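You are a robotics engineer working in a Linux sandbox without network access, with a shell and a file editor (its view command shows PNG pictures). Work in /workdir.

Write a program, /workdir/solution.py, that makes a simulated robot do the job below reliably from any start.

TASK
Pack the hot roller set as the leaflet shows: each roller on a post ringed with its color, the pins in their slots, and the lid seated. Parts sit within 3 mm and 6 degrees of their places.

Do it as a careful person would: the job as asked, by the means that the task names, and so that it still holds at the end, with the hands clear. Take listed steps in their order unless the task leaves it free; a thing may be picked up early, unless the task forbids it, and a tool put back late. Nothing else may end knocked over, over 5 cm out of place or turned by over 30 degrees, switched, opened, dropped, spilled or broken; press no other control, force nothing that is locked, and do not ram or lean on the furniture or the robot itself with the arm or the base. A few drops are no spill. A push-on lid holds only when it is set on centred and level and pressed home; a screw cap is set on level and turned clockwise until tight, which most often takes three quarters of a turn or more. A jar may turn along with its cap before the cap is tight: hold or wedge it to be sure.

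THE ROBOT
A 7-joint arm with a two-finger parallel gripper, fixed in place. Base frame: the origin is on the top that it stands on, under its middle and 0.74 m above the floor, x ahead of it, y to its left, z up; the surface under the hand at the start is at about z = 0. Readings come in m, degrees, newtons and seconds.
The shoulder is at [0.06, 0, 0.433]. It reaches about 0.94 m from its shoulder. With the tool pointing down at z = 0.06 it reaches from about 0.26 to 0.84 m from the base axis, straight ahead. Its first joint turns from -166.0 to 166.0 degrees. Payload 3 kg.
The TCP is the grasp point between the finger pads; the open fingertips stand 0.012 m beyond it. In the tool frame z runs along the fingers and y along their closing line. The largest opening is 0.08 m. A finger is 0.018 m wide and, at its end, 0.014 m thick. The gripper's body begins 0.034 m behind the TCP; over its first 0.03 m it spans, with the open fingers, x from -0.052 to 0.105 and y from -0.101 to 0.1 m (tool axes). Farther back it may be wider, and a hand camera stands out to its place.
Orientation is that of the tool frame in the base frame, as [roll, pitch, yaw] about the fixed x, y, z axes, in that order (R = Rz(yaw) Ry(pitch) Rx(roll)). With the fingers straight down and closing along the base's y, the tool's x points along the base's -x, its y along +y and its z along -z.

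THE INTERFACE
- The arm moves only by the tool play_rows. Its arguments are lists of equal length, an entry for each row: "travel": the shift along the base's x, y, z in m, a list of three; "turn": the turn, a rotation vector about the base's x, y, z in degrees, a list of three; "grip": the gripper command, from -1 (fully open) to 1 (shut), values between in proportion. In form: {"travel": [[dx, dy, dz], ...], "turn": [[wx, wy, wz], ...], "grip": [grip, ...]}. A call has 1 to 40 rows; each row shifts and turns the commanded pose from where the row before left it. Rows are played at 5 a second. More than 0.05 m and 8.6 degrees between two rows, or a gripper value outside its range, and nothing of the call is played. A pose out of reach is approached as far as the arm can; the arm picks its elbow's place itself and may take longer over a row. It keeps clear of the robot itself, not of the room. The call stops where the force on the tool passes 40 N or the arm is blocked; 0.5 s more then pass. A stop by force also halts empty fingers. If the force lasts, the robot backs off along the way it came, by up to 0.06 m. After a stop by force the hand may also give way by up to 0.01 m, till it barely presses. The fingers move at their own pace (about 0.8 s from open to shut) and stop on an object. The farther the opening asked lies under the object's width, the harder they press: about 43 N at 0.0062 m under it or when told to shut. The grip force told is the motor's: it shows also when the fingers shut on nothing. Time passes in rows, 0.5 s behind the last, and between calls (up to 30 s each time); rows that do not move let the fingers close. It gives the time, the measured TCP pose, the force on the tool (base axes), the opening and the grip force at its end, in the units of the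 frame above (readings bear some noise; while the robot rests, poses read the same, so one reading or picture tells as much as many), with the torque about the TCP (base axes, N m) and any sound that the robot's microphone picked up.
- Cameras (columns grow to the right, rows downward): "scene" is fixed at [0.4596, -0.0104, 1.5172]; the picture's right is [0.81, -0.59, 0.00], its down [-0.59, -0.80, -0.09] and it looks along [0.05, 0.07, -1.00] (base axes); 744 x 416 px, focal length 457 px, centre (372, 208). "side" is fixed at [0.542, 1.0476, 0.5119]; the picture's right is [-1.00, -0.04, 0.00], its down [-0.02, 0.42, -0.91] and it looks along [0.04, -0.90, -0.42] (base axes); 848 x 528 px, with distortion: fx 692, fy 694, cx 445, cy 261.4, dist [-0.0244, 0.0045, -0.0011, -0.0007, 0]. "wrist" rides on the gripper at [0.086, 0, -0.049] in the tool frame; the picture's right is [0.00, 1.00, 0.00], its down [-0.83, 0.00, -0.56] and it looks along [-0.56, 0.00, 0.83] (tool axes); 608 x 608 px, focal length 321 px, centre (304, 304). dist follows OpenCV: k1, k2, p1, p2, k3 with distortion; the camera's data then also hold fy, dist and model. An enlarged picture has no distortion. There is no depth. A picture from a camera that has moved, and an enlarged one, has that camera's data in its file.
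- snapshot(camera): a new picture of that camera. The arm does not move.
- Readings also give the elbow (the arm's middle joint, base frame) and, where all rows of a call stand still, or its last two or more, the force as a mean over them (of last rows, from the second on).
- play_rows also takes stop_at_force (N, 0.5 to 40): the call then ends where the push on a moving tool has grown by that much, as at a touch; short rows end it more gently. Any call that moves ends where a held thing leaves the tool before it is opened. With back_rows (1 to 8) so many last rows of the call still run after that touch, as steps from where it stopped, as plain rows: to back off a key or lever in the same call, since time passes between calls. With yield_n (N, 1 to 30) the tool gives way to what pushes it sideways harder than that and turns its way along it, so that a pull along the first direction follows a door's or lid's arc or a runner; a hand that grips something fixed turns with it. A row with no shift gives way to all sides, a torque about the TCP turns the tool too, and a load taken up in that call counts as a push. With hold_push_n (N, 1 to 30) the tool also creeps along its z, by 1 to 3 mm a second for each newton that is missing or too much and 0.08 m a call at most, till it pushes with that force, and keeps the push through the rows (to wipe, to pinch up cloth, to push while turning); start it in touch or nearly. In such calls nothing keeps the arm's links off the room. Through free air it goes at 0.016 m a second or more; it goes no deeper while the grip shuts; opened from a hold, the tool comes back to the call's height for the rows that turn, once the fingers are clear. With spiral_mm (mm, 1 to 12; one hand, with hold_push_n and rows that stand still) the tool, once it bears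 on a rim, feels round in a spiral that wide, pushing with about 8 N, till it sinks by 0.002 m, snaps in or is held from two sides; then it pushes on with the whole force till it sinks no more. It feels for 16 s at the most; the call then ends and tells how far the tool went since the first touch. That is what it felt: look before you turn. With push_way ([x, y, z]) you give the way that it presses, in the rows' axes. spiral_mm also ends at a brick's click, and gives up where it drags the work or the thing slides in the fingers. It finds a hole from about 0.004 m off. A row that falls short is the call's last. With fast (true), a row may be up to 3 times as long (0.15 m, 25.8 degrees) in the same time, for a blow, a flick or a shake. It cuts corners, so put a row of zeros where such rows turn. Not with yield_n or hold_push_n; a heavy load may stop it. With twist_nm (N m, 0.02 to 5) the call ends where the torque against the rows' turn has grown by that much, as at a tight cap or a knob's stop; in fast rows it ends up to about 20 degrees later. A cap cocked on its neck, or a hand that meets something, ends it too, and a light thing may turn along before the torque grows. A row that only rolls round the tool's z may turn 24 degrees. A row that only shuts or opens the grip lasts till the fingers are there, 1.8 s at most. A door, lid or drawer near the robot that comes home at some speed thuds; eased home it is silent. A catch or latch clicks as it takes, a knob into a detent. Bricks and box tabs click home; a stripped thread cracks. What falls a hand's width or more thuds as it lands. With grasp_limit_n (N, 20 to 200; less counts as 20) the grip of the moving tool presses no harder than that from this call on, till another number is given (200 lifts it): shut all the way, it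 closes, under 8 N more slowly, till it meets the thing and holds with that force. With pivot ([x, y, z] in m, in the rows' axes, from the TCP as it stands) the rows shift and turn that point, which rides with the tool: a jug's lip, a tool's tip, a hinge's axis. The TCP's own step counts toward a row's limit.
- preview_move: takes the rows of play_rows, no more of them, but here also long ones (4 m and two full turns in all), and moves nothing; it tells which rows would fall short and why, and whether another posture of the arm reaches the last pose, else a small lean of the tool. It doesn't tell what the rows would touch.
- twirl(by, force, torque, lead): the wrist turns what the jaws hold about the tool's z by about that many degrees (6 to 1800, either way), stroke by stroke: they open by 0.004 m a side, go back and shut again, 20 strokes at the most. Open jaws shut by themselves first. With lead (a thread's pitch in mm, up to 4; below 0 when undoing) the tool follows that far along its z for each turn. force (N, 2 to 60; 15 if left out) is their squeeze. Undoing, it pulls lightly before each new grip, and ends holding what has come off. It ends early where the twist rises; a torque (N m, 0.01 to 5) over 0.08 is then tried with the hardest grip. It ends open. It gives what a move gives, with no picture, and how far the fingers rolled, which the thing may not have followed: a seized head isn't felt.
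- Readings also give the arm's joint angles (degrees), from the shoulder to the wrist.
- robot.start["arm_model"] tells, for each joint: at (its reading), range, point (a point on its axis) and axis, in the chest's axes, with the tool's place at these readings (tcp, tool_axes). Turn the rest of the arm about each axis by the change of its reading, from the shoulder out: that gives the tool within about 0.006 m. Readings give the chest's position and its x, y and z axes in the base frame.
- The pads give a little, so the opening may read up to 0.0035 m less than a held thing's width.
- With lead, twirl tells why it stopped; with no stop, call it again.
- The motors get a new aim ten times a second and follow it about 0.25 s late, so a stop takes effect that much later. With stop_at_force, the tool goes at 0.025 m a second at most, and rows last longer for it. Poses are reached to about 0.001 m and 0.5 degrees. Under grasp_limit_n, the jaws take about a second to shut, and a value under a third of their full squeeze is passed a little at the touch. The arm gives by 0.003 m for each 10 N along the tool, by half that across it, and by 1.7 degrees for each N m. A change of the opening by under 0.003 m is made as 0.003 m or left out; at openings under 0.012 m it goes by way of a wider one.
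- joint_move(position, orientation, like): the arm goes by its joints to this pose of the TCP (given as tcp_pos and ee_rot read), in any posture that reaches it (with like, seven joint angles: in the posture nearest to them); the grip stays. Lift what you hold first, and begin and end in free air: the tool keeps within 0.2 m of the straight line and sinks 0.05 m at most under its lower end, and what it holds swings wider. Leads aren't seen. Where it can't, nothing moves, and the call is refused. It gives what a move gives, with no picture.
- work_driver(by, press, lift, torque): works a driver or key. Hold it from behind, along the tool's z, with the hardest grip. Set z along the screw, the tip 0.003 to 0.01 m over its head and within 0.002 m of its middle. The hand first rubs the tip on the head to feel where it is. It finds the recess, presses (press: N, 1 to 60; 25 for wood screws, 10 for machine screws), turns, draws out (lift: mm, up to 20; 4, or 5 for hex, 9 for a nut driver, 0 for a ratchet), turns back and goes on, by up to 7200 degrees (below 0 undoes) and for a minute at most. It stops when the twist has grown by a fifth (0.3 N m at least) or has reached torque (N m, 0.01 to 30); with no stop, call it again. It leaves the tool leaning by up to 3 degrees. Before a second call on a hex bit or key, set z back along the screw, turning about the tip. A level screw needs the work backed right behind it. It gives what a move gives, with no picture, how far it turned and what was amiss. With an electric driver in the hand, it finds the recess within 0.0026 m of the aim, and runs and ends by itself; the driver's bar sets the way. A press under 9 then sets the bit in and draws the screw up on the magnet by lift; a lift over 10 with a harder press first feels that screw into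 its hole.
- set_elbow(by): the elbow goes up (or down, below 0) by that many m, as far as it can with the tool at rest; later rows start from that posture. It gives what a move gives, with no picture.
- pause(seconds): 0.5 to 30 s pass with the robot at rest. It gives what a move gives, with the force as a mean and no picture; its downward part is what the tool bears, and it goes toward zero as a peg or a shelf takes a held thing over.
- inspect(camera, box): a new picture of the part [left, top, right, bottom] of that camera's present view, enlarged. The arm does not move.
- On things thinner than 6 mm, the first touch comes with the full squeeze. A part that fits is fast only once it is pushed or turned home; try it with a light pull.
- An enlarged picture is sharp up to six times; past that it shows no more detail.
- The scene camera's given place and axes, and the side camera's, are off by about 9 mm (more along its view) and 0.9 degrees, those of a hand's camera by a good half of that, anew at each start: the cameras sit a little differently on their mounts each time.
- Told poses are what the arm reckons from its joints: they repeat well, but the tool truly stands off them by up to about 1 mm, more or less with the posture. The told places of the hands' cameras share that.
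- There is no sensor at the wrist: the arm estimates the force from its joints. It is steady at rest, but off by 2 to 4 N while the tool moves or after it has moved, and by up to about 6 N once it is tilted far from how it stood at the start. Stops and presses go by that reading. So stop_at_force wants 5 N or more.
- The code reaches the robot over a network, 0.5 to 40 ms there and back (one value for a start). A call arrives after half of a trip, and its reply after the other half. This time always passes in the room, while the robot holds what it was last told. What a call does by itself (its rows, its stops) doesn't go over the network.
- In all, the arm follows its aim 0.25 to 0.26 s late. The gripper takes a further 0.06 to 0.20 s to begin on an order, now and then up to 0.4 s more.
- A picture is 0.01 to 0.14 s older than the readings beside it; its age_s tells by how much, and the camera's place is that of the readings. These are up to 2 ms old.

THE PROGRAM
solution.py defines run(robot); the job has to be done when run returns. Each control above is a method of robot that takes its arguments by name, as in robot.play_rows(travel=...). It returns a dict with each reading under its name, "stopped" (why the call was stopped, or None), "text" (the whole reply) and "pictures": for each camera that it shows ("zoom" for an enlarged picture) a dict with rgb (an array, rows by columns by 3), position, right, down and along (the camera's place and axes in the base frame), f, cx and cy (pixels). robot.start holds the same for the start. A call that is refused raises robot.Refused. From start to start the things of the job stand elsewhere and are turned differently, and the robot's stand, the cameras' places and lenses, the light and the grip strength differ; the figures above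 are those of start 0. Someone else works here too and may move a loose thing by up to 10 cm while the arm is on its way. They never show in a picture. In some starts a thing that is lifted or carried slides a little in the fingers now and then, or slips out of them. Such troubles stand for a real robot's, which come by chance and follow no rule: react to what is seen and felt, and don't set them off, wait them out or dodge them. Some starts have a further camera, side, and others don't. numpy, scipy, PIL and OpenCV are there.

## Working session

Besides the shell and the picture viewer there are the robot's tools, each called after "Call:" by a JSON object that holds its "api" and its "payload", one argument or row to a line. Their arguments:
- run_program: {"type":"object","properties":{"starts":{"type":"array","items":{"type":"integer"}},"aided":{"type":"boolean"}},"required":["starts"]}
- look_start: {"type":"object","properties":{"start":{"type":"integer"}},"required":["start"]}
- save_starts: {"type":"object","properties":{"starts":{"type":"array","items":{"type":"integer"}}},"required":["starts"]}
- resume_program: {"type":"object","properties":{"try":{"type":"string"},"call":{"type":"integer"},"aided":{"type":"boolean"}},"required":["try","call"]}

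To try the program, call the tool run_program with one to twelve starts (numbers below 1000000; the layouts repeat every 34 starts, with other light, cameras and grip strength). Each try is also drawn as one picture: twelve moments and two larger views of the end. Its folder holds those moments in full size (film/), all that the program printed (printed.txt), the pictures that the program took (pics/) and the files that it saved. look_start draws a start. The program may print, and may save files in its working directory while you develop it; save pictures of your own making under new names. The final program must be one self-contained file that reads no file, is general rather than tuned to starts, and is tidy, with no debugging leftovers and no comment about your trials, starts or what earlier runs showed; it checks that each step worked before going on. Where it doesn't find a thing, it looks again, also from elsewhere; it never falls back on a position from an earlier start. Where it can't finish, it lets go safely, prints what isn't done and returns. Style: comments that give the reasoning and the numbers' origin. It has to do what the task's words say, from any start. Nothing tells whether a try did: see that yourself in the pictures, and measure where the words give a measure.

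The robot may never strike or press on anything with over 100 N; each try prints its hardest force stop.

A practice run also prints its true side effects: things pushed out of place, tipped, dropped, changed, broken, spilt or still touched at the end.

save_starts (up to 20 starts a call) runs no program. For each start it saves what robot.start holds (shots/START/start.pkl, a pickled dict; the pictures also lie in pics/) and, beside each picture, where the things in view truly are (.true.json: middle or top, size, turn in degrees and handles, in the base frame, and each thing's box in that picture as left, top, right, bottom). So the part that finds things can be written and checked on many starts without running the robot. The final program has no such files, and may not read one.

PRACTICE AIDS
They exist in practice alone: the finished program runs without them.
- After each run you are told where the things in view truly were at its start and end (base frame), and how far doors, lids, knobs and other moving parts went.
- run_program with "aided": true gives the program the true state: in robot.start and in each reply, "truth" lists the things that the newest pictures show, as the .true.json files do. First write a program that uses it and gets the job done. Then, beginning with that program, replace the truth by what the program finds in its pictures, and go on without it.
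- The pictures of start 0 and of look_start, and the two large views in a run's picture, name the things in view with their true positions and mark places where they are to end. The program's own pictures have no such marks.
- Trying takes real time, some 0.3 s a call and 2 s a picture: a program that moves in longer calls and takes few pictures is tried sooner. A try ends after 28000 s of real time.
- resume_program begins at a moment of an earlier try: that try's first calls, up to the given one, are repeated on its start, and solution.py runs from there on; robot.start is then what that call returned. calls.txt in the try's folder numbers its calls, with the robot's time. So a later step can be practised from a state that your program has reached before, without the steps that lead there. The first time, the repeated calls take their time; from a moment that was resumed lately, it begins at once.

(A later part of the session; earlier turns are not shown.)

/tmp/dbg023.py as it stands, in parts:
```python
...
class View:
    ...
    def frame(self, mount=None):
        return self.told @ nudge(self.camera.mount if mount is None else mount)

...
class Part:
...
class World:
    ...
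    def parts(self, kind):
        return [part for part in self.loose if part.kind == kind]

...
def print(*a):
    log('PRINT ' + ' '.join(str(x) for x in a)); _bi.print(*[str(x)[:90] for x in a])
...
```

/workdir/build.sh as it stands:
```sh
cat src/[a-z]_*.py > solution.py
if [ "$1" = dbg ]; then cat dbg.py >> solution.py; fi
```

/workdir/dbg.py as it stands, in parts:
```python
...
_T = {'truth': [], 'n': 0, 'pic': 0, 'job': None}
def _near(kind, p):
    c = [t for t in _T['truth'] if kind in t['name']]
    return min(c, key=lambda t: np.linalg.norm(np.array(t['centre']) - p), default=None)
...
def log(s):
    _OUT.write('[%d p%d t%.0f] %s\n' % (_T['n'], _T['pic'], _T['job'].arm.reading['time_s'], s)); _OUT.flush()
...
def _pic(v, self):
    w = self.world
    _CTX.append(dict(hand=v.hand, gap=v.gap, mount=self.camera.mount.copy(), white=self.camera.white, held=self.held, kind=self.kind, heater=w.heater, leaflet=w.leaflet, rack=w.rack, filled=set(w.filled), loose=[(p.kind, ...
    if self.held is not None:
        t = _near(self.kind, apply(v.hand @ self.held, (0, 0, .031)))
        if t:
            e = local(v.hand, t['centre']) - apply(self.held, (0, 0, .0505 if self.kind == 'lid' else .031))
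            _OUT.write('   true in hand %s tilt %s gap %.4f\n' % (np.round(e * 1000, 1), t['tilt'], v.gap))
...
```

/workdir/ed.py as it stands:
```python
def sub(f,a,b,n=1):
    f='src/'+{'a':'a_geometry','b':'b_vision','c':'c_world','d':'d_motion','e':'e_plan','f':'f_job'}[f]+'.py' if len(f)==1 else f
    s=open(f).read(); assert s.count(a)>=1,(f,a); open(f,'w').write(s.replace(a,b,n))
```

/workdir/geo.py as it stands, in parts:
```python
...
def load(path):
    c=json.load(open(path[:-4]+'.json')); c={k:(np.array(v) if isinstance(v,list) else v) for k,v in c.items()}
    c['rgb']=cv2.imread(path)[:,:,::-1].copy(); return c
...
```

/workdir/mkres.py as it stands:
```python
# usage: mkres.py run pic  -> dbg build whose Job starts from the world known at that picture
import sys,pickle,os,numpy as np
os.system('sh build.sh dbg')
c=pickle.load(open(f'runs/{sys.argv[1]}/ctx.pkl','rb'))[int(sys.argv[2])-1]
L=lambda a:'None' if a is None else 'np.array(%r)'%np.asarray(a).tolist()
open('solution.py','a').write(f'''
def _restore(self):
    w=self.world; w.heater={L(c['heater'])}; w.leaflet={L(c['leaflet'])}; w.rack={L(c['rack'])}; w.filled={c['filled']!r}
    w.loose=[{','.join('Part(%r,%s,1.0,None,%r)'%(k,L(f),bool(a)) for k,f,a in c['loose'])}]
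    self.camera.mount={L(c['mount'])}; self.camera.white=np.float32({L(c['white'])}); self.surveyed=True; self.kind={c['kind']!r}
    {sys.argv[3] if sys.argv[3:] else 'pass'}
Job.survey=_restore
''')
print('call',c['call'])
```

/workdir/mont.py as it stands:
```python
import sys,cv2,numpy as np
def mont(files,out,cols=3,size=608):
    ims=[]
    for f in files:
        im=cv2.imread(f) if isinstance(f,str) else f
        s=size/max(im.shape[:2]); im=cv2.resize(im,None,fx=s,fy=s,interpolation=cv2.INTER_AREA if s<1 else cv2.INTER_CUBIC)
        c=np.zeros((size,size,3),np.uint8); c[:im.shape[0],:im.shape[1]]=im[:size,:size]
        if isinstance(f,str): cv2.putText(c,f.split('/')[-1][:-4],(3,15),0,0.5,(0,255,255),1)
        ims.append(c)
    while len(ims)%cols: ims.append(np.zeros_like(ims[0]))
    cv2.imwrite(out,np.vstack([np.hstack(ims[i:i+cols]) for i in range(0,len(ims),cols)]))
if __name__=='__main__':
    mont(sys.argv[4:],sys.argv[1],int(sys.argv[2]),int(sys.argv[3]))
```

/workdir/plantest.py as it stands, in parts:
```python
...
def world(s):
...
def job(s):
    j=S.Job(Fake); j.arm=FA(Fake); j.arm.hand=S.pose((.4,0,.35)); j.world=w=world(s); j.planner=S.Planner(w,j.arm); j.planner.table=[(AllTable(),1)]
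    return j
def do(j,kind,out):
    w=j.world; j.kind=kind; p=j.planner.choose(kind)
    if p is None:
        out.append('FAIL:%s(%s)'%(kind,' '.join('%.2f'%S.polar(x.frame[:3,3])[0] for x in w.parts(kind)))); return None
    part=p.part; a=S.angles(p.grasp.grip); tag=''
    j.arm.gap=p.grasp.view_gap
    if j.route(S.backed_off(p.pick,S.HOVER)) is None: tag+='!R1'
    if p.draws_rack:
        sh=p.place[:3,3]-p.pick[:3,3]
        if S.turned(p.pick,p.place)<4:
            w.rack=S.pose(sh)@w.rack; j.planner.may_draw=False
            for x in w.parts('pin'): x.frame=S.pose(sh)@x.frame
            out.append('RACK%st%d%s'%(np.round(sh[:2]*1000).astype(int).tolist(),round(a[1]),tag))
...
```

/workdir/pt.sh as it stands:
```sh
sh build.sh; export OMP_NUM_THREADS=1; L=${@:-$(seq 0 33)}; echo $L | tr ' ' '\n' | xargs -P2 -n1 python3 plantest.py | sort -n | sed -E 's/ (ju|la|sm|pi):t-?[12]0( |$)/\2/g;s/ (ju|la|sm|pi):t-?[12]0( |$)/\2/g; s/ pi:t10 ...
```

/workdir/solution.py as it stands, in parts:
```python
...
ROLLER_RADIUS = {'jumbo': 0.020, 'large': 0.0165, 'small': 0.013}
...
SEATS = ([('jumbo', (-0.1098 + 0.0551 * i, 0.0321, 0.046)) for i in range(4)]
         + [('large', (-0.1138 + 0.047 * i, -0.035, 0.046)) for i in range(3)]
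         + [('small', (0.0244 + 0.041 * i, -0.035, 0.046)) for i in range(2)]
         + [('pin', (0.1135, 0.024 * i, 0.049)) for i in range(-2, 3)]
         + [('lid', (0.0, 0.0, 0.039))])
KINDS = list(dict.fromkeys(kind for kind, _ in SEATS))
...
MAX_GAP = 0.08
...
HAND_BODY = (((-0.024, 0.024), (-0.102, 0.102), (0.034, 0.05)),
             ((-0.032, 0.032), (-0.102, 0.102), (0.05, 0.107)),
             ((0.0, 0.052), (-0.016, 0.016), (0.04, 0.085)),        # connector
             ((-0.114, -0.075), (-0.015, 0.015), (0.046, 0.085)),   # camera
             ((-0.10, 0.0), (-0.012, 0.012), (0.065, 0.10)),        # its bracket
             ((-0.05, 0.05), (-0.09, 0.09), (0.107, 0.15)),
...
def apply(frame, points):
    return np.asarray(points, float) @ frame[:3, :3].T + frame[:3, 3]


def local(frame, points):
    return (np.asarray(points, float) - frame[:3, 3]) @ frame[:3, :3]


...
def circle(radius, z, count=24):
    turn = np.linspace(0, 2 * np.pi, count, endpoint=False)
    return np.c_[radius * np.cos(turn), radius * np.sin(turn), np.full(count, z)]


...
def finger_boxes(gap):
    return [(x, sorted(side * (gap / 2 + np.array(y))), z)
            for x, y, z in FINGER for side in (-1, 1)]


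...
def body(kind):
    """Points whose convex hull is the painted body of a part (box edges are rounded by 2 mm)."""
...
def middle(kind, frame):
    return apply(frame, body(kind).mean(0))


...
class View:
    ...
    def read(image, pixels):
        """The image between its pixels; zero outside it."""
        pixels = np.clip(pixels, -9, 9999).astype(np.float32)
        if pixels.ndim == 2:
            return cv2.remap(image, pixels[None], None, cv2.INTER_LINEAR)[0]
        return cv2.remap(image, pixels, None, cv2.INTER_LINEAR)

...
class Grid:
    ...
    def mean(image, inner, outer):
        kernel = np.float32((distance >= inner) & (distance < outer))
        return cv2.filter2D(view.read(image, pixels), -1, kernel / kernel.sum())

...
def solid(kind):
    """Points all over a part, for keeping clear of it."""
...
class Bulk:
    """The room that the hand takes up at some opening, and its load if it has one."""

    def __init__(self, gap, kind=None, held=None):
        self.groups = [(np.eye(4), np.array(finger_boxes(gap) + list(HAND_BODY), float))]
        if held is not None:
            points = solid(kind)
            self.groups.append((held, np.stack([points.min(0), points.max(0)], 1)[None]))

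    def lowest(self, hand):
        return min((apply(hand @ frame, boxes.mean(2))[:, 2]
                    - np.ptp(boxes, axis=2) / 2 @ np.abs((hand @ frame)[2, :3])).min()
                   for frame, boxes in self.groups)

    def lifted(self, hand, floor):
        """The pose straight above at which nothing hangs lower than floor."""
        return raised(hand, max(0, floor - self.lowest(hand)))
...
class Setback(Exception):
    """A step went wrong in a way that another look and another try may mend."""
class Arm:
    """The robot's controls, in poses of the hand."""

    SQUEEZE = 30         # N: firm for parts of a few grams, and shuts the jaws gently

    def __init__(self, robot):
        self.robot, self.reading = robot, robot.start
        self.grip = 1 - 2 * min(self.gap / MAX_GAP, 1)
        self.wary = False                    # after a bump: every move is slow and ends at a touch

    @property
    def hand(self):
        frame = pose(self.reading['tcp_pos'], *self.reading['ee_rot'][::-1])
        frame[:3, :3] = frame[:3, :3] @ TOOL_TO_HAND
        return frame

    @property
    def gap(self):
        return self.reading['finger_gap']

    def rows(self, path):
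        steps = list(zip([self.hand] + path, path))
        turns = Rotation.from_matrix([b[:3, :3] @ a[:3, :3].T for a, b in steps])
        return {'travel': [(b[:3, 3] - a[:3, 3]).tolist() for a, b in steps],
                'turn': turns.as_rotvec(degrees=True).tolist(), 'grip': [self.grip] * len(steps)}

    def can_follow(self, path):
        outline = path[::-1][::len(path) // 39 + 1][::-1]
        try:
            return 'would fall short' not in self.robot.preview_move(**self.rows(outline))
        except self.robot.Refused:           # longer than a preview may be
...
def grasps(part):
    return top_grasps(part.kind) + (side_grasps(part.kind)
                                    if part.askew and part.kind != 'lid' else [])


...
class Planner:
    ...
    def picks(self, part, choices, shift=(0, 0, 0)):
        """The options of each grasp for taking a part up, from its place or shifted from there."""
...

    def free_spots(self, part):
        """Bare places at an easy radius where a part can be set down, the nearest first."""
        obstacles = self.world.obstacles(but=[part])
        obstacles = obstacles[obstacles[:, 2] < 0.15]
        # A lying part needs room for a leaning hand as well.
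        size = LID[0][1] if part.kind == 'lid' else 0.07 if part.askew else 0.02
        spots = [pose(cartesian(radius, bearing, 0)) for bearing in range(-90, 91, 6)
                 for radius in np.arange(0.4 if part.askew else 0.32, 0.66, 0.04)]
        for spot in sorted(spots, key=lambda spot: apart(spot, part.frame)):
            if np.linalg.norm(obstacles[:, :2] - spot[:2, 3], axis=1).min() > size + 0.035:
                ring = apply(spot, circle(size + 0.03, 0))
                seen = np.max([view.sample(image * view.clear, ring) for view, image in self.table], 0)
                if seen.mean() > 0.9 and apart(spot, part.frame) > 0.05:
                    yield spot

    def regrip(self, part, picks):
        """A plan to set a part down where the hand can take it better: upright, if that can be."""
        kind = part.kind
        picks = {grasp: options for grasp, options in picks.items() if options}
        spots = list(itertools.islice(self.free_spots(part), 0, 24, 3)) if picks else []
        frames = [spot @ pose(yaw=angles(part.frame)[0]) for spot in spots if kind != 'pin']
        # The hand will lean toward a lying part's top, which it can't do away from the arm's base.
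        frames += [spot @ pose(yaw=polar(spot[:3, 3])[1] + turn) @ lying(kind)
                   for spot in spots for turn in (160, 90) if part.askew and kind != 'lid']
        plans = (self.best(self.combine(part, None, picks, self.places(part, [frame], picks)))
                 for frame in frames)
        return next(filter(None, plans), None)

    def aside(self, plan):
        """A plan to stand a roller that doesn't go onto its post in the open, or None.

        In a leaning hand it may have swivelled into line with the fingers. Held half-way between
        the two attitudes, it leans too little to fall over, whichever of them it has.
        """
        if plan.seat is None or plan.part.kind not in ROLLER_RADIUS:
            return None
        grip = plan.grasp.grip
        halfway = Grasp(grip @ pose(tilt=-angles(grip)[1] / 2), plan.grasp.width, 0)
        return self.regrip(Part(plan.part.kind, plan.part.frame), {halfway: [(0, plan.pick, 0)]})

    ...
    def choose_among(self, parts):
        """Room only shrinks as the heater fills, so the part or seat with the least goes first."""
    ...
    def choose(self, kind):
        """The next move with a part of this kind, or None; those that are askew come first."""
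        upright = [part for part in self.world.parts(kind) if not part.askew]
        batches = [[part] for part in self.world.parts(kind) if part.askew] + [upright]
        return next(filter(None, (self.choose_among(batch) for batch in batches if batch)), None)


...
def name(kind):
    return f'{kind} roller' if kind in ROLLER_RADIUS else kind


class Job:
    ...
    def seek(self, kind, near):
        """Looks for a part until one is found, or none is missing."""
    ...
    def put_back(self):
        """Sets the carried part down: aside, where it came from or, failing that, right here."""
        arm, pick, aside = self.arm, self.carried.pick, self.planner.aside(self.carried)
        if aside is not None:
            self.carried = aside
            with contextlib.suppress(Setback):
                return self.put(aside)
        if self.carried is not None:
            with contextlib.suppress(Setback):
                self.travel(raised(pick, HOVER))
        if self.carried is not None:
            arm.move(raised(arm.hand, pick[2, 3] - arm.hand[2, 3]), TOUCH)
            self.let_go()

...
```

Call:
{"api": "resume_program", "payload": {
  "try": "022_start130",
  "call": 139,
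  "aided": true
}}

```text
start 130: the program ran to its end; ended at 457 s after 206 calls; force stops 0; side effects: none; picture: runs/024_start130/film.png
truly, at the start (base frame, m): roller heater middle [0.271, 0.303, 0.046], turned -94.0 degrees; jumbo roller middle [0.471, 0.075, 0.031], turned -174.0 degrees; jumbo roller middle [0.275, -0.078, 0.031], turned -158.0 degrees; jumbo roller middle [0.309, -0.216, 0.031], turned 92.0 degrees; jumbo roller middle [0.414, 0.162, 0.031], turned -82.0 degrees; large roller middle [0.183, 0.082, 0.031], turned 62.0 degrees; large roller middle [0.427, -0.099, 0.031], turned -26.0 degrees; large roller middle [0.439, 0.324, 0.031], turned 107.0 degrees; small roller middle [0.272, 0.024, 0.031], turned -35.0 degrees; small roller middle [0.334, -0.048, 0.031], turned -26.0 degrees; roller pin middle [0.192, 0.543, 0.035], turned -97.0 degrees; roller pin middle [0.222, 0.539, 0.035], turned -97.0 degrees; roller pin middle [0.252, 0.535, 0.035], turned -97.0 degrees; roller pin middle [0.278, 0.532, 0.035], turned -97.0 degrees; roller pin middle [0.308, 0.529, 0.035], turned -97.0 degrees; roller lid middle [0.366, 0.699, 0.051], turned -173.0 degrees
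truly, at the end (base frame, m): roller heater middle [0.271, 0.303, 0.046], turned -94.0 degrees; jumbo roller middle [0.311, 0.41, 0.077], turned -118.0 degrees; jumbo roller middle [0.303, 0.301, 0.077], turned -87.0 degrees; jumbo roller middle [0.307, 0.356, 0.077], turned 176.0 degrees; jumbo roller middle [0.299, 0.246, 0.077], turned -56.0 degrees; large roller middle [0.228, 0.016, 0.016], turned 34.0 degrees; large roller middle [0.244, 0.419, 0.077], turned 90.0 degrees; large roller middle [0.241, 0.372, 0.077], turned 162.0 degrees; small roller middle [0.272, 0.024, 0.031], turned -35.0 degrees; small roller middle [0.334, -0.048, 0.031], turned -26.0 degrees; roller pin middle [0.192, 0.543, 0.035], turned -97.0 degrees; roller pin middle [0.222, 0.539, 0.035], turned -97.0 degrees; roller pin middle [0.252, 0.535, 0.035], turned -97.0 degrees; roller pin middle [0.278, 0.532, 0.035], turned -97.0 degrees; roller pin middle [0.308, 0.529, 0.035], turned -97.0 degrees; roller lid middle [0.366, 0.699, 0.051], turned -173.0 degrees
Setback: no grip leaves room for the large roller.
Setback: no grip leaves room for the large roller.
Setback: no grip leaves room for the large roller.
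Setback: no grip leaves room for the large roller.
Setback: no grip leaves room for the large roller.
Setback: no grip leaves room for the large roller.
Setback: no grip leaves room for the large roller.
Setback: no grip leaves room for the large roller.
Not done; still to be packed: 1 x large roller, 2 x small roller, 5 x pin, 1 x lid.
```

```bash
cd /workdir && cut -c1-200 runs/024_start130/log.txt | head -40; cat t9.py; ls runs/024_start130/film
```

```text
[27 p7 t221] seek large missing 1 near [0.183 0.083 0.118]
[43 p12 t246] locate large near [0.226 0.021 0.04 ] share 0.93 -> [0.228 0.017 0.016] axis [ 0.55 -0.84 -0.  ] ERR(0.4 0.6 0.1 tilt 90)
[43 p12 t246] adopt [0.228 0.017 0.017]* [ 0.55 -0.84  0.  ] filled 4
[45 p12 t246] plan large m15.7 z0.050 [0. 0.] w0.033 s0.0080 pick r0.50 [19.  0.] place r0.42 [52.  0.] drop 0.000 seat 5
[49 p13 t258] approach True ERR(1.6 1.8 0.0 tilt 0)
[53 p13 t264] grip gap 0.0311
   true in hand [-1.5  0.1  0.3] tilt 0 gap 0.0311
[58 p14 t270] heater True share 0.92 moved 0.5 ERR(0.6 1.3 0.0 yaw-0.0 tilt 0)
[63 p15 t277] heater True share 0.91 moved 0.2 ERR(0.5 1.2 0.0 yaw-0.1 tilt 0)
[65 p15 t277] plan large m15.7 z0.050 [0. 0.] w0.033 s0.0080 pick r0.38 [15.  0.] place r0.46 [50.  0.] drop 0.000 seat 4
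[69 p16 t289] approach True ERR(1.1 1.2 0.0 tilt 0)
[73 p16 t295] grip gap 0.0319
   true in hand [-1.4 -0.2 -0.4] tilt 0 gap 0.0319
[78 p17 t303] heater True share 0.91 moved 0.3 ERR(0.7 1.0 0.0 yaw-0.1 tilt 0)
[83 p18 t310] heater True share 0.91 moved 0.4 ERR(0.4 1.2 0.0 yaw-0.2 tilt 0)
[83 p18 t310] plan NONE [0.211 0.042]
[83 p18 t310] PRINT Setback: no grip leaves room for the large roller.
[83 p18 t310] seek large missing 1 near [0.228 0.017 0.017]
[100 p23 t335] locate large near [0.229 0.016 0.04 ] share 0.90 -> [0.229 0.017 0.016] axis [ 0.54 -0.84 -0.01] ERR(0.7 0.9 0.4 tilt 90)
[100 p23 t335] adopt [0.229 0.017 0.017]* [ 0.55 -0.84  0.  ] filled 6
[100 p23 t335] plan NONE [0.212 0.043]
[100 p23 t335] PRINT Setback: no grip leaves room for the large roller.
[100 p23 t335] seek large missing 1 near [0.229 0.017 0.017]
[115 p28 t353] locate large near [0.247 0.011 0.04 ] share 0.84 -> [0.228 0.017 0.016] axis [ 0.55 -0.84 -0.01] ERR(0.1 0.6 0.1 tilt 90)
[115 p28 t353] adopt [0.228 0.017 0.017]* [ 0.55 -0.84  0.  ] filled 6
[115 p28 t353] plan NONE [0.211 0.043]
[115 p28 t353] PRINT Setback: no grip leaves room for the large roller.
[115 p28 t353] seek large missing 1 near [0.228 0.017 0.017]
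[130 p33 t369] locate large near [0.235 0.025 0.04 ] share 0.84 -> [0.229 0.017 0.016] axis [ 0.55 -0.84 -0.01] ERR(0.8 0.9 0.3 tilt 90)
[130 p33 t369] adopt [0.229 0.017 0.017]* [ 0.55 -0.84  0.  ] filled 6
[130 p33 t369] plan NONE [0.212 0.043]
[130 p33 t369] PRINT Setback: no grip leaves room for the large roller.
[130 p33 t369] seek large missing 1 near [0.229 0.017 0.017]
[145 p38 t386] locate large near [0.247 0.011 0.04 ] share 0.88 -> [0.228 0.017 0.016] axis [ 0.55 -0.83 -0.02] ERR(-0.1 0.7 -0.0 tilt 90)
[145 p38 t386] adopt [0.228 0.017 0.017]* [ 0.55 -0.83  0.  ] filled 6
[145 p38 t386] plan NONE [0.211 0.042]
[145 p38 t386] PRINT Setback: no grip leaves room for the large roller.
[145 p38 t386] seek large missing 1 near [0.228 0.017 0.017]
[160 p43 t403] locate large near [0.236 0.025 0.04 ] share 0.86 -> [0.229 0.017 0.016] axis [ 0.55 -0.83 -0.01] ERR(0.8 0.8 0.2 tilt 90)
[160 p43 t403] adopt [0.229 0.017 0.017]* [ 0.55 -0.83  0.  ] filled 6
import sys,numpy as np,time
from plantest import *
rng=np.random.default_rng(int(sys.argv[1]))
for it in range(int(sys.argv[2])):
    s=int(rng.integers(34)); j=job(s); w=j.world; kind=S.KINDS[rng.integers(4)]
    for k in S.KINDS[:S.KINDS.index(kind)]:
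        w.filled|=set(w.open_seats(k)); [w.loose.remove(x) for x in w.parts(k)]
    n=rng.integers(len(w.parts(kind)))
    for i in rng.permutation(w.open_seats(kind))[:n]: w.filled.add(int(i)); w.loose.remove(w.parts(kind)[0])
    old=w.parts(kind)[0]; w.loose.remove(old); mode=rng.choice(['open','open','side','upside'] if kind!='pin' else ['open','side'])
    ob=w.obstacles(); ob=ob[ob[:,2]<.07]
    for _ in range(999):
        if mode=='side':
            side=rng.choice([-1,1]); F=w.heater@S.pose((rng.uniform(-.13,.13),side*(.0825+S.ROLLER_RADIUS.get(kind,.02)),0),rng.choice([0,180]))@S.lying(kind)
        else:
            t=rng.uniform(); c=old.frame[:3,3]*t+(1-t)*w.heater[:3,3]+rng.normal(0,.06,3); c[2]=0
            F=S.pose(c,rng.uniform(0,360))@(S.lying(kind) if mode=='open' else S.pose((0,0,.062),roll=180))
        P=S.apply(F,S.solid(kind))
        if S.cdist(P,ob).min()>.002 and (np.abs(S.local(w.heater,P)[:,:2])>(.155,.08)).any(1).all() and .2<S.polar(F[:3,3])[0]<.8: break
    w.adopt(kind,F); out=[]; t0=time.time(); n=len(w.filled)
    for _ in range(4):
        p=do(j,kind,out)
        if p is None or len(w.filled)>n or not any(x.askew for x in w.loose): break
        
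    ok=p is not None and not any(x.askew for x in w.loose)
    print('ok  ' if ok else 'FAIL',s,kind,mode,'r%.2f top%.0f'%(S.polar(F[:3,3])[0],(np.degrees(np.arctan2(F[1,2],F[0,2]))-S.polar(F[:3,3])[1]+180)%360-180),' '.join(out),'%.0fs'%(time.time()-t0),flush=True)
00_0s.png
01_22s.png
02_48s.png
03_74s.png
04_99s.png
05_128s.png
06_152s.png
07_193s.png
08_243s.png
09_307s.png
10_382s.png
11_457s.png
```

View /workdir/runs/024_start130/film.png

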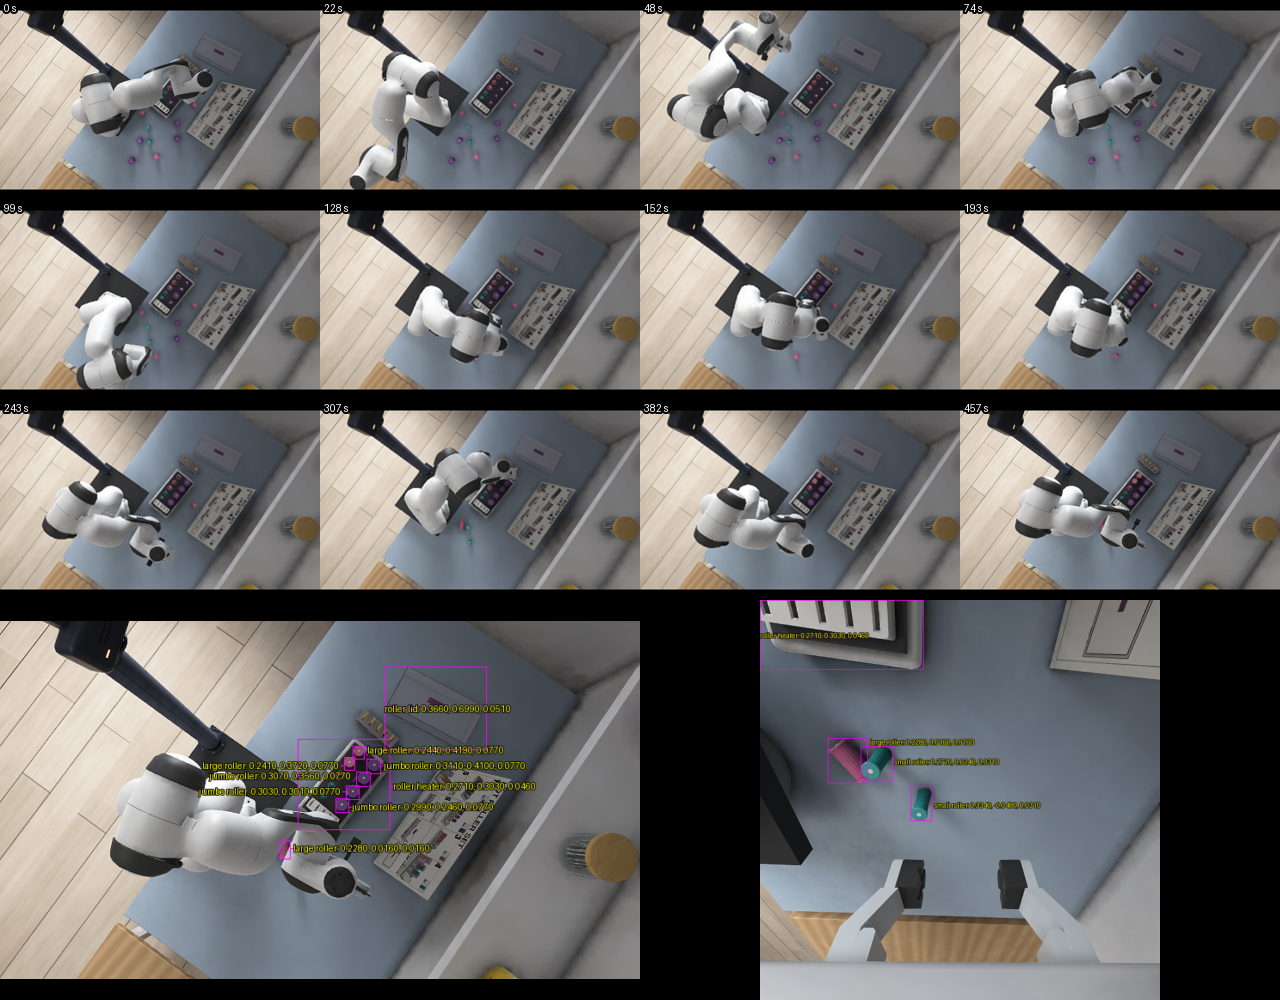

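```bash
cd /workdir && sh build.sh && cat ld.py | head -40 && cat > t20.py <<'E'
import pickle,time
from plantest import *
c=pickle.load(open('runs/024_start130/ctx.pkl','rb'))[17]
def mk():
    j=job(28); w=j.world; w.heater=c['heater']; w.leaflet=c['leaflet']; w.rack=c['rack']; w.filled=set(c['filled']); w.loose=[S.Part(k,f,1.0,None,bool(a)) for k,f,a in c['loose']]
    return j
j=mk(); print([(p.kind,p.frame[:2,3].round(3),p.askew) for p in j.world.loose])
for rm in ([],[0],[0,1]):
    j=mk(); w=j.world; sm=sorted(w.parts('small'),key=lambda p:p.frame[0,3])
    for i in rm: w.loose.remove(sm[i])
    out=[]; t=time.time()
    for _ in range(3):
        if not w.parts('large') or do(j,'large',out) is None: break
    print(rm,out,time.time()-t)
E
python3 t20.py
```

```text
import glob,pickle,numpy as np,cv2
from geo import load
import solution as S
from mont import mont
class Run:
    def __init__(s,d):
        s.d=d if d.startswith('runs') else 'runs/'+d; s.fs=sorted(glob.glob(s.d+'/pics/*_wrist.png'),key=lambda f:int(f.split('/')[-1].split('_')[0]))[1:]; s.ctx=pickle.load(open(s.d+'/ctx.pkl','rb'))
    def view(s,p,last=False):
        c=s.ctx[p-1]; cam=S.Camera(); k=s.ctx[-1] if last else c; cam.mount=k['mount']; cam.white=k['white']
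        return S.View(cam,load(s.fs[p-1]),c['hand'],c['gap'],c['load']),c
    def world(s,p):
        c=s.ctx[p-1]; w=S.World(); w.heater=c['heater']; w.leaflet=c['leaflet']; w.rack=c['rack']; w.filled=set(c['filled']); w.loose=[S.Part(x[0],x[1],askew=len(x)>2 and x[2]) for x in c["loose"]]; return w
def draw(v,pts=None,box=None,scale=2,col=(0,255,0),im=None):
    box=box or (0,0,608,608)
    if im is None: im=cv2.resize(v.raw[box[1]:box[3],box[0]:box[2],::-1],None,fx=scale,fy=scale,interpolation=cv2.INTER_CUBIC)
    if pts is not None:
        for p in (pts if pts.shape[1]==2 else v.project(pts)):
            if abs(p).max()<5000: cv2.circle(im,(int((p[0]+.5-box[0])*scale*8),int((p[1]+.5-box[1])*scale*8)),8,col,-1,cv2.LINE_AA,3)
    return im
[('pin', array([0.255, 0.537]), False), ('pin', array([0.225, 0.54 ]), False), ('small', array([0.273, 0.024]), False), ('large', array([0.211, 0.042]), True), ('pin', array([0.194, 0.543]), False), ('pin', array([0.278, 0.533]), False), ('pin', array([0.308, 0.529]), False), ('lid', array([0.368, 0.702]), False), ('small', array([ 0.335, -0.047]), False)]
[] ['FAIL:large(0.16)'] 1.1126232147216797
[0] ['la:~L*t-60m-6', 'la:*t65d13m-3'] 7.528493642807007
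[0, 1] ['la:*t-45d27m-3'] 2.296534538269043
```

```bash
cd /workdir && grep -n "self.kind\|self.doubt\|self.held\|\.doubt" src/f_job.py && grep -n "Bulk(" src/*.py | wc -l && grep -n "wrist_bend" src/*.py
```

```text
22:        self.kind = None                     # the leaflet's step in hand
24:        self.doubt = None                    # a place that has to be looked at before going on
34:        return Bulk(self.arm.gap, self.kind, self.held)
88:        load = None if self.carried is None else apply(self.held, body(self.kind))
209:        self.doubt = point
216:        self.doubt = middle(part.kind, part.frame)
309:            self.carried, self.doubt = None, self.arm.hand[:3, 3]
311:            raise Setback(f'the {name(self.kind)} slipped out of the fingers')
331:        self.doubt = world.rack[:3, 3]
364:        arm, kind = self.arm, self.kind
384:        self.doubt = middle(self.kind, self.arm.hand @ np.linalg.inv(plan.grasp.grip))
411:            self.doubt, self.arm.wary, self.planner.mishaps = None, False, []
420:            self.doubt = np.mean([pin.frame[:3, 3] for pin in world.parts(kind)], axis=0)
424:        self.kind = kind
436:        if kind != self.kind:
438:        if self.doubt is not None or not world.parts(kind):
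439:            near, self.doubt = self.doubt, None
8
src/d_motion.py:41:def wrist_bend(hand):
src/e_plan.py:157:                     + abs(wrist_turn(hand) - 20) / 100 + 4 * (wrist_bend(hand) < -28))
```

```bash
cd /workdir && cp -r src src_v2 && python3 - <<'E'
from ed import sub
# the carried part knows its own kind
sub('d','''    """The room that the hand takes up at some opening, and its load if it has one."""

    def __init__(self, gap, kind=None, held=None):
        self.groups = [(np.eye(4), np.array(finger_boxes(gap) + list(HAND_BODY), float))]
        if held is not None:
            points = solid(kind)
            self.groups.append((held, np.stack([points.min(0), points.max(0)], 1)[None]))
''','''    """The room that the hand takes up at some opening, and the part of a plan if it carries one."""

    def __init__(self, gap, carried=None):
        self.groups = [(np.eye(4), np.array(finger_boxes(gap) + list(HAND_BODY), float))]
        if carried is not None:
            points = solid(carried.kind)
            self.groups.append((carried.held, np.stack([points.min(0), points.max(0)], 1)[None]))
''')
sub('e','''    @property
    def draws_rack(self):
        return self.seat is None and self.part.kind == 'pin' and not self.part.askew
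''','''    @property
    def kind(self):
        return self.part.kind

    @property
    def held(self):
        """The part's pose in the hand's frame."""
        return np.linalg.inv(self.grasp.grip)

    @property
    def draws_rack(self):
        return self.seat is None and self.kind == 'pin' and not self.part.askew
''')
sub('e','''    def free_spots(self, part):
        """Bare places at an easy radius where a part can be set down, the nearest first."""
        obstacles = self.world.obstacles(but=[part])
        obstacles = obstacles[obstacles[:, 2] < 0.15]
''','''    def free_spots(self, part, taken):
        """Bare places at an easy radius where a part can be set down, the nearest first."""
        obstacles = np.vstack([self.world.obstacles(but=[part]), *taken])
        obstacles = obstacles[obstacles[:, 2] < 0.15]
''')
sub('e','''    def regrip(self, part, picks):
        """A plan to set a part down where the hand can take it better: upright, if that can be."""
''','''    def regrip(self, part, picks, taken=()):
        """A plan to set a part down in the open, clear of the taken points: upright, if it can be."""
''')
sub('e','self.free_spots(part), 0, 24, 3)','self.free_spots(part, taken), 0, 24, 3)')
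sub('e','''    def aside(self, plan):''','''    def make_room(self, hemmed):
        """A plan to move the nearest roller or lid that may be in the hand's way, or None."""
        centre = middle(hemmed.kind, hemmed.frame)
        # The hand's body stands out by 0.1 on both sides of the fingers.
        needed = [centre + circle(radius, 0) for radius in (0.04, 0.08, 0.12)]
        gaps = {part: cdist(apply(part.frame, solid(part.kind))[:, :2], [centre[:2]]).min()
                for part in self.world.loose if part is not hemmed and part.kind != 'pin'}
        plans = (self.regrip(part, self.picks(part, grasps(part)), needed)
                 for part in sorted(gaps, key=gaps.get) if gaps[part] < 0.12)
        return next(filter(None, plans), None)

    def aside(self, plan):''')
sub('e','plan.part.kind not in ROLLER_RADIUS','plan.kind not in ROLLER_RADIUS')
sub('e','Part(plan.part.kind, plan.part.frame)','Part(plan.kind, plan.part.frame)')
sub('e','''        """The next move with a part of this kind, or None; those that are askew come first."""
        upright = [part for part in self.world.parts(kind) if not part.askew]
        batches = [[part] for part in self.world.parts(kind) if part.askew] + [upright]
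        return next(filter(None, (self.choose_among(batch) for batch in batches if batch)), None)
''','''        """The next move toward packing a part of this kind, or None; those askew come first."""
        parts = self.world.parts(kind)
        batches = [[part] for part in parts if part.askew]
        batches.append([part for part in parts if not part.askew])
        plans = itertools.chain(map(self.choose_among, filter(None, batches)),
                                map(self.make_room, parts))
        return next(filter(None, plans), None)
''')
sub('f','''        self.doubt = None                    # a place that has to be looked at before going on
''','''        self.doubt = None                    # a kind of part and a place to look for it, first of all
''')
sub('f','''    @property
    def held(self):
        return None if self.carried is None else np.linalg.inv(self.carried.grasp.grip)

''','')
sub('f','Bulk(self.arm.gap, self.kind, self.held)','Bulk(self.arm.gap, self.carried)')
sub('f','''        load = None if self.carried is None else apply(self.held, body(self.kind))
''','''        load = self.carried and apply(self.carried.held, body(self.carried.kind))
''')
sub('f','''        self.doubt = point
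        raise Setback(f'a {name(SEATS[seats[0]][0])} is not seated')''','''        kind = SEATS[seats[0]][0]
        self.doubt = kind, point
        raise Setback(f'a {name(kind)} is not seated')''')
sub('f','self.doubt = middle(part.kind, part.frame)','self.doubt = part.kind, middle(part.kind, part.frame)')
sub('f','''            self.carried, self.doubt = None, self.arm.hand[:3, 3]
''','''            kind, self.carried = self.carried.kind, None
            self.doubt = kind, self.arm.hand[:3, 3]
''')
sub('f',"f'the {name(self.kind)} slipped","f'the {name(kind)} slipped")
sub('f','self.doubt = world.rack[:3, 3]',"self.doubt = 'pin', world.rack[:3, 3]")
sub('f','arm, kind = self.arm, self.kind','arm, kind = self.arm, plan.kind')
sub('f','self.doubt = middle(self.kind, self.arm.hand @ np.linalg.inv(plan.grasp.grip))','self.doubt = plan.kind, middle(plan.kind, self.arm.hand @ plan.held)')
sub('f','self.doubt = np.mean([pin.frame','self.doubt = kind, np.mean([pin.frame')
sub('f','''            near, self.doubt = self.doubt, None
            return self.seek(kind, near)
''','''            doubt, self.doubt = self.doubt or (kind, None), None
            return self.seek(*doubt)
''')
sub('dbg.py','held=self.held, kind=self.kind,','held=self.carried and self.carried.held, kind=self.kind,')
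sub('dbg.py','''    if self.held is not None:
        t = _near(self.kind, apply(v.hand @ self.held, (0, 0, .031)))
        if t:
            e = local(v.hand, t['centre']) - apply(self.held, (0, 0, .0505 if self.kind == 'lid' else .031))''','''    if self.carried is not None:
        p = self.carried
        t = _near(p.kind, apply(v.hand @ p.held, (0, 0, .031)))
        if t:
            e = local(v.hand, t['centre']) - apply(p.held, (0, 0, .0505 if p.kind == 'lid' else .031))''')
sub('plantest.py',"""    part=p.part; a=""","""    part=p.part; kind=p.kind; a=""")
E
cat > drop.py <<'E'
# ---- dev only: lets parts fall on purpose, to practise the recovery
def _dropper():
    st = {}
    follow, lift = Arm.follow, Job.lift
    def _lift(self, plan):
        if 'rng' not in st:
            st['rng'] = rng = np.random.default_rng(int(abs(self.world.heater[0, 3]) * 1e7) + SEED)
            st['when'] = {k: int(rng.integers(sum(s[0] == k for s in SEATS))) for k in KINDS if rng.random() < ODDS[k]}
            st['count'] = dict.fromkeys(KINDS, 0)
        st['armed'] = None
        if st['when'].get(plan.kind) == st['count'][plan.kind]:
            st['armed'] = int(st['rng'].choice([0, 1, 2, 2, 2, 2])); st['n'] = 0
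        st['count'][plan.kind] += 1
        lift(self, plan)
    def _follow(arm, path, force=None):
        job = _T['job']
        if job.carried is not None and st.get('armed') is not None:
            st['n'] += 1
            if st['n'] > st['armed']:
                st['armed'] = None
                k = min(int(st['rng'].integers(len(path))), 35)
                rows = arm.rows((path + path[-1:] * 3)[:k + 3])
                rows['grip'][k:] = [max(-1., 1 - 2 * (arm.gap + .02) / MAX_GAP)] * 3
                arm.reading = arm.robot.play_rows(**rows)
                log('DROP %s phase %d row %d/%d at %s' % (job.carried.kind, st['n'], k, len(path), arm.hand[:3, 3].round(3)))
                return 'dropped'
        return follow(arm, path, force)
    Arm.follow, Job.lift = _follow, _lift
SEED = 0
ODDS = dict(jumbo=.6, large=.6, small=.6, pin=.0, lid=.5)
_dropper()
E
cat > build.sh <<'E'
cat src/[a-z]_*.py > solution.py
if [ "$1" = dbg ] || [ "$1" = drop ]; then cat dbg.py >> solution.py; fi
if [ "$1" = drop ]; then cat drop.py >> solution.py; fi
E
sh build.sh && python3 t20.py
```

```text
[('pin', array([0.255, 0.537]), False), ('pin', array([0.225, 0.54 ]), False), ('small', array([0.273, 0.024]), False), ('large', array([0.211, 0.042]), True), ('pin', array([0.194, 0.543]), False), ('pin', array([0.278, 0.533]), False), ('pin', array([0.308, 0.529]), False), ('lid', array([0.368, 0.702]), False), ('small', array([ 0.335, -0.047]), False)]
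[] ['sm:~t20', 'la:~L*t-60m-1', 'la:*t-45d27m-10'] 6.380271911621094
[0] ['la:~L*t-60m-6', 'la:*t65d13m-3'] 7.120782136917114
[0, 1] ['la:*t-45d27m-3'] 2.0751490592956543
```

```bash
cd /workdir && python3 mkres.py 022_start130 25 "w.loose=[p for p in w.loose if not (p.kind=='large' and polar(p.frame[:3,3])[0]<.2)]; self.arm.move(self.bulk.lifted(self.arm.hand, .15)); views=list(self.sweep()); self.planner.table=list(zip(views, table_likeness(views, w.heater))); self.doubt='large',np.array([.183,.083,.118])"
```

```text
call 130
```

Call:
{"api": "resume_program", "payload": {
  "try": "022_start130",
  "call": 139,
  "aided": true
}}

```text
start 130: the program ran to its end; ended at 759 s after 424 calls; force stops 0; side effects: none; picture: runs/025_start130/film.png
truly, at the start (base frame, m): roller heater middle [0.271, 0.303, 0.046], turned -94.0 degrees; jumbo roller middle [0.471, 0.075, 0.031], turned -174.0 degrees; jumbo roller middle [0.275, -0.078, 0.031], turned -158.0 degrees; jumbo roller middle [0.309, -0.216, 0.031], turned 92.0 degrees; jumbo roller middle [0.414, 0.162, 0.031], turned -82.0 degrees; large roller middle [0.183, 0.082, 0.031], turned 62.0 degrees; large roller middle [0.427, -0.099, 0.031], turned -26.0 degrees; large roller middle [0.439, 0.324, 0.031], turned 107.0 degrees; small roller middle [0.272, 0.024, 0.031], turned -35.0 degrees; small roller middle [0.334, -0.048, 0.031], turned -26.0 degrees; roller pin middle [0.192, 0.543, 0.035], turned -97.0 degrees; roller pin middle [0.222, 0.539, 0.035], turned -97.0 degrees; roller pin middle [0.252, 0.535, 0.035], turned -97.0 degrees; roller pin middle [0.278, 0.532, 0.035], turned -97.0 degrees; roller pin middle [0.308, 0.529, 0.035], turned -97.0 degrees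; roller lid middle [0.366, 0.699, 0.051], turned -173.0 degrees
truly, at the end (base frame, m): roller heater middle [0.271, 0.303, 0.046], turned -94.0 degrees; jumbo roller middle [0.311, 0.41, 0.077], turned -118.0 degrees; jumbo roller middle [0.303, 0.301, 0.077], turned -87.0 degrees; jumbo roller middle [0.307, 0.356, 0.077], turned 176.0 degrees; jumbo roller middle [0.299, 0.246, 0.077], turned -56.0 degrees; large roller middle [0.238, 0.325, 0.077], turned -107.0 degrees; large roller middle [0.244, 0.419, 0.077], turned 91.0 degrees; large roller middle [0.241, 0.372, 0.077], turned 162.0 degrees; small roller middle [0.231, 0.241, 0.077], turned -10.0 degrees; small roller middle [0.235, 0.282, 0.077], turned 28.0 degrees; roller pin middle [0.262, 0.191, 0.08], turned -94.0 degrees; roller pin middle [0.312, 0.188, 0.08], turned 86.0 degrees; roller pin middle [0.286, 0.189, 0.08], turned -94.0 degrees; roller pin middle [0.214, 0.194, 0.08], turned -94.0 degrees; roller pin middle [0.241, 0.192, 0.08], turned -94.0 degrees; roller lid middle [0.272, 0.304, 0.09], turned -94.0 degrees
Done: all rollers and pins are packed and the lid is seated.
```

```bash
cd /workdir && sh build.sh drop && python3 -c "import ast;ast.parse(open('solution.py').read())"
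```

```text
(no output)
```

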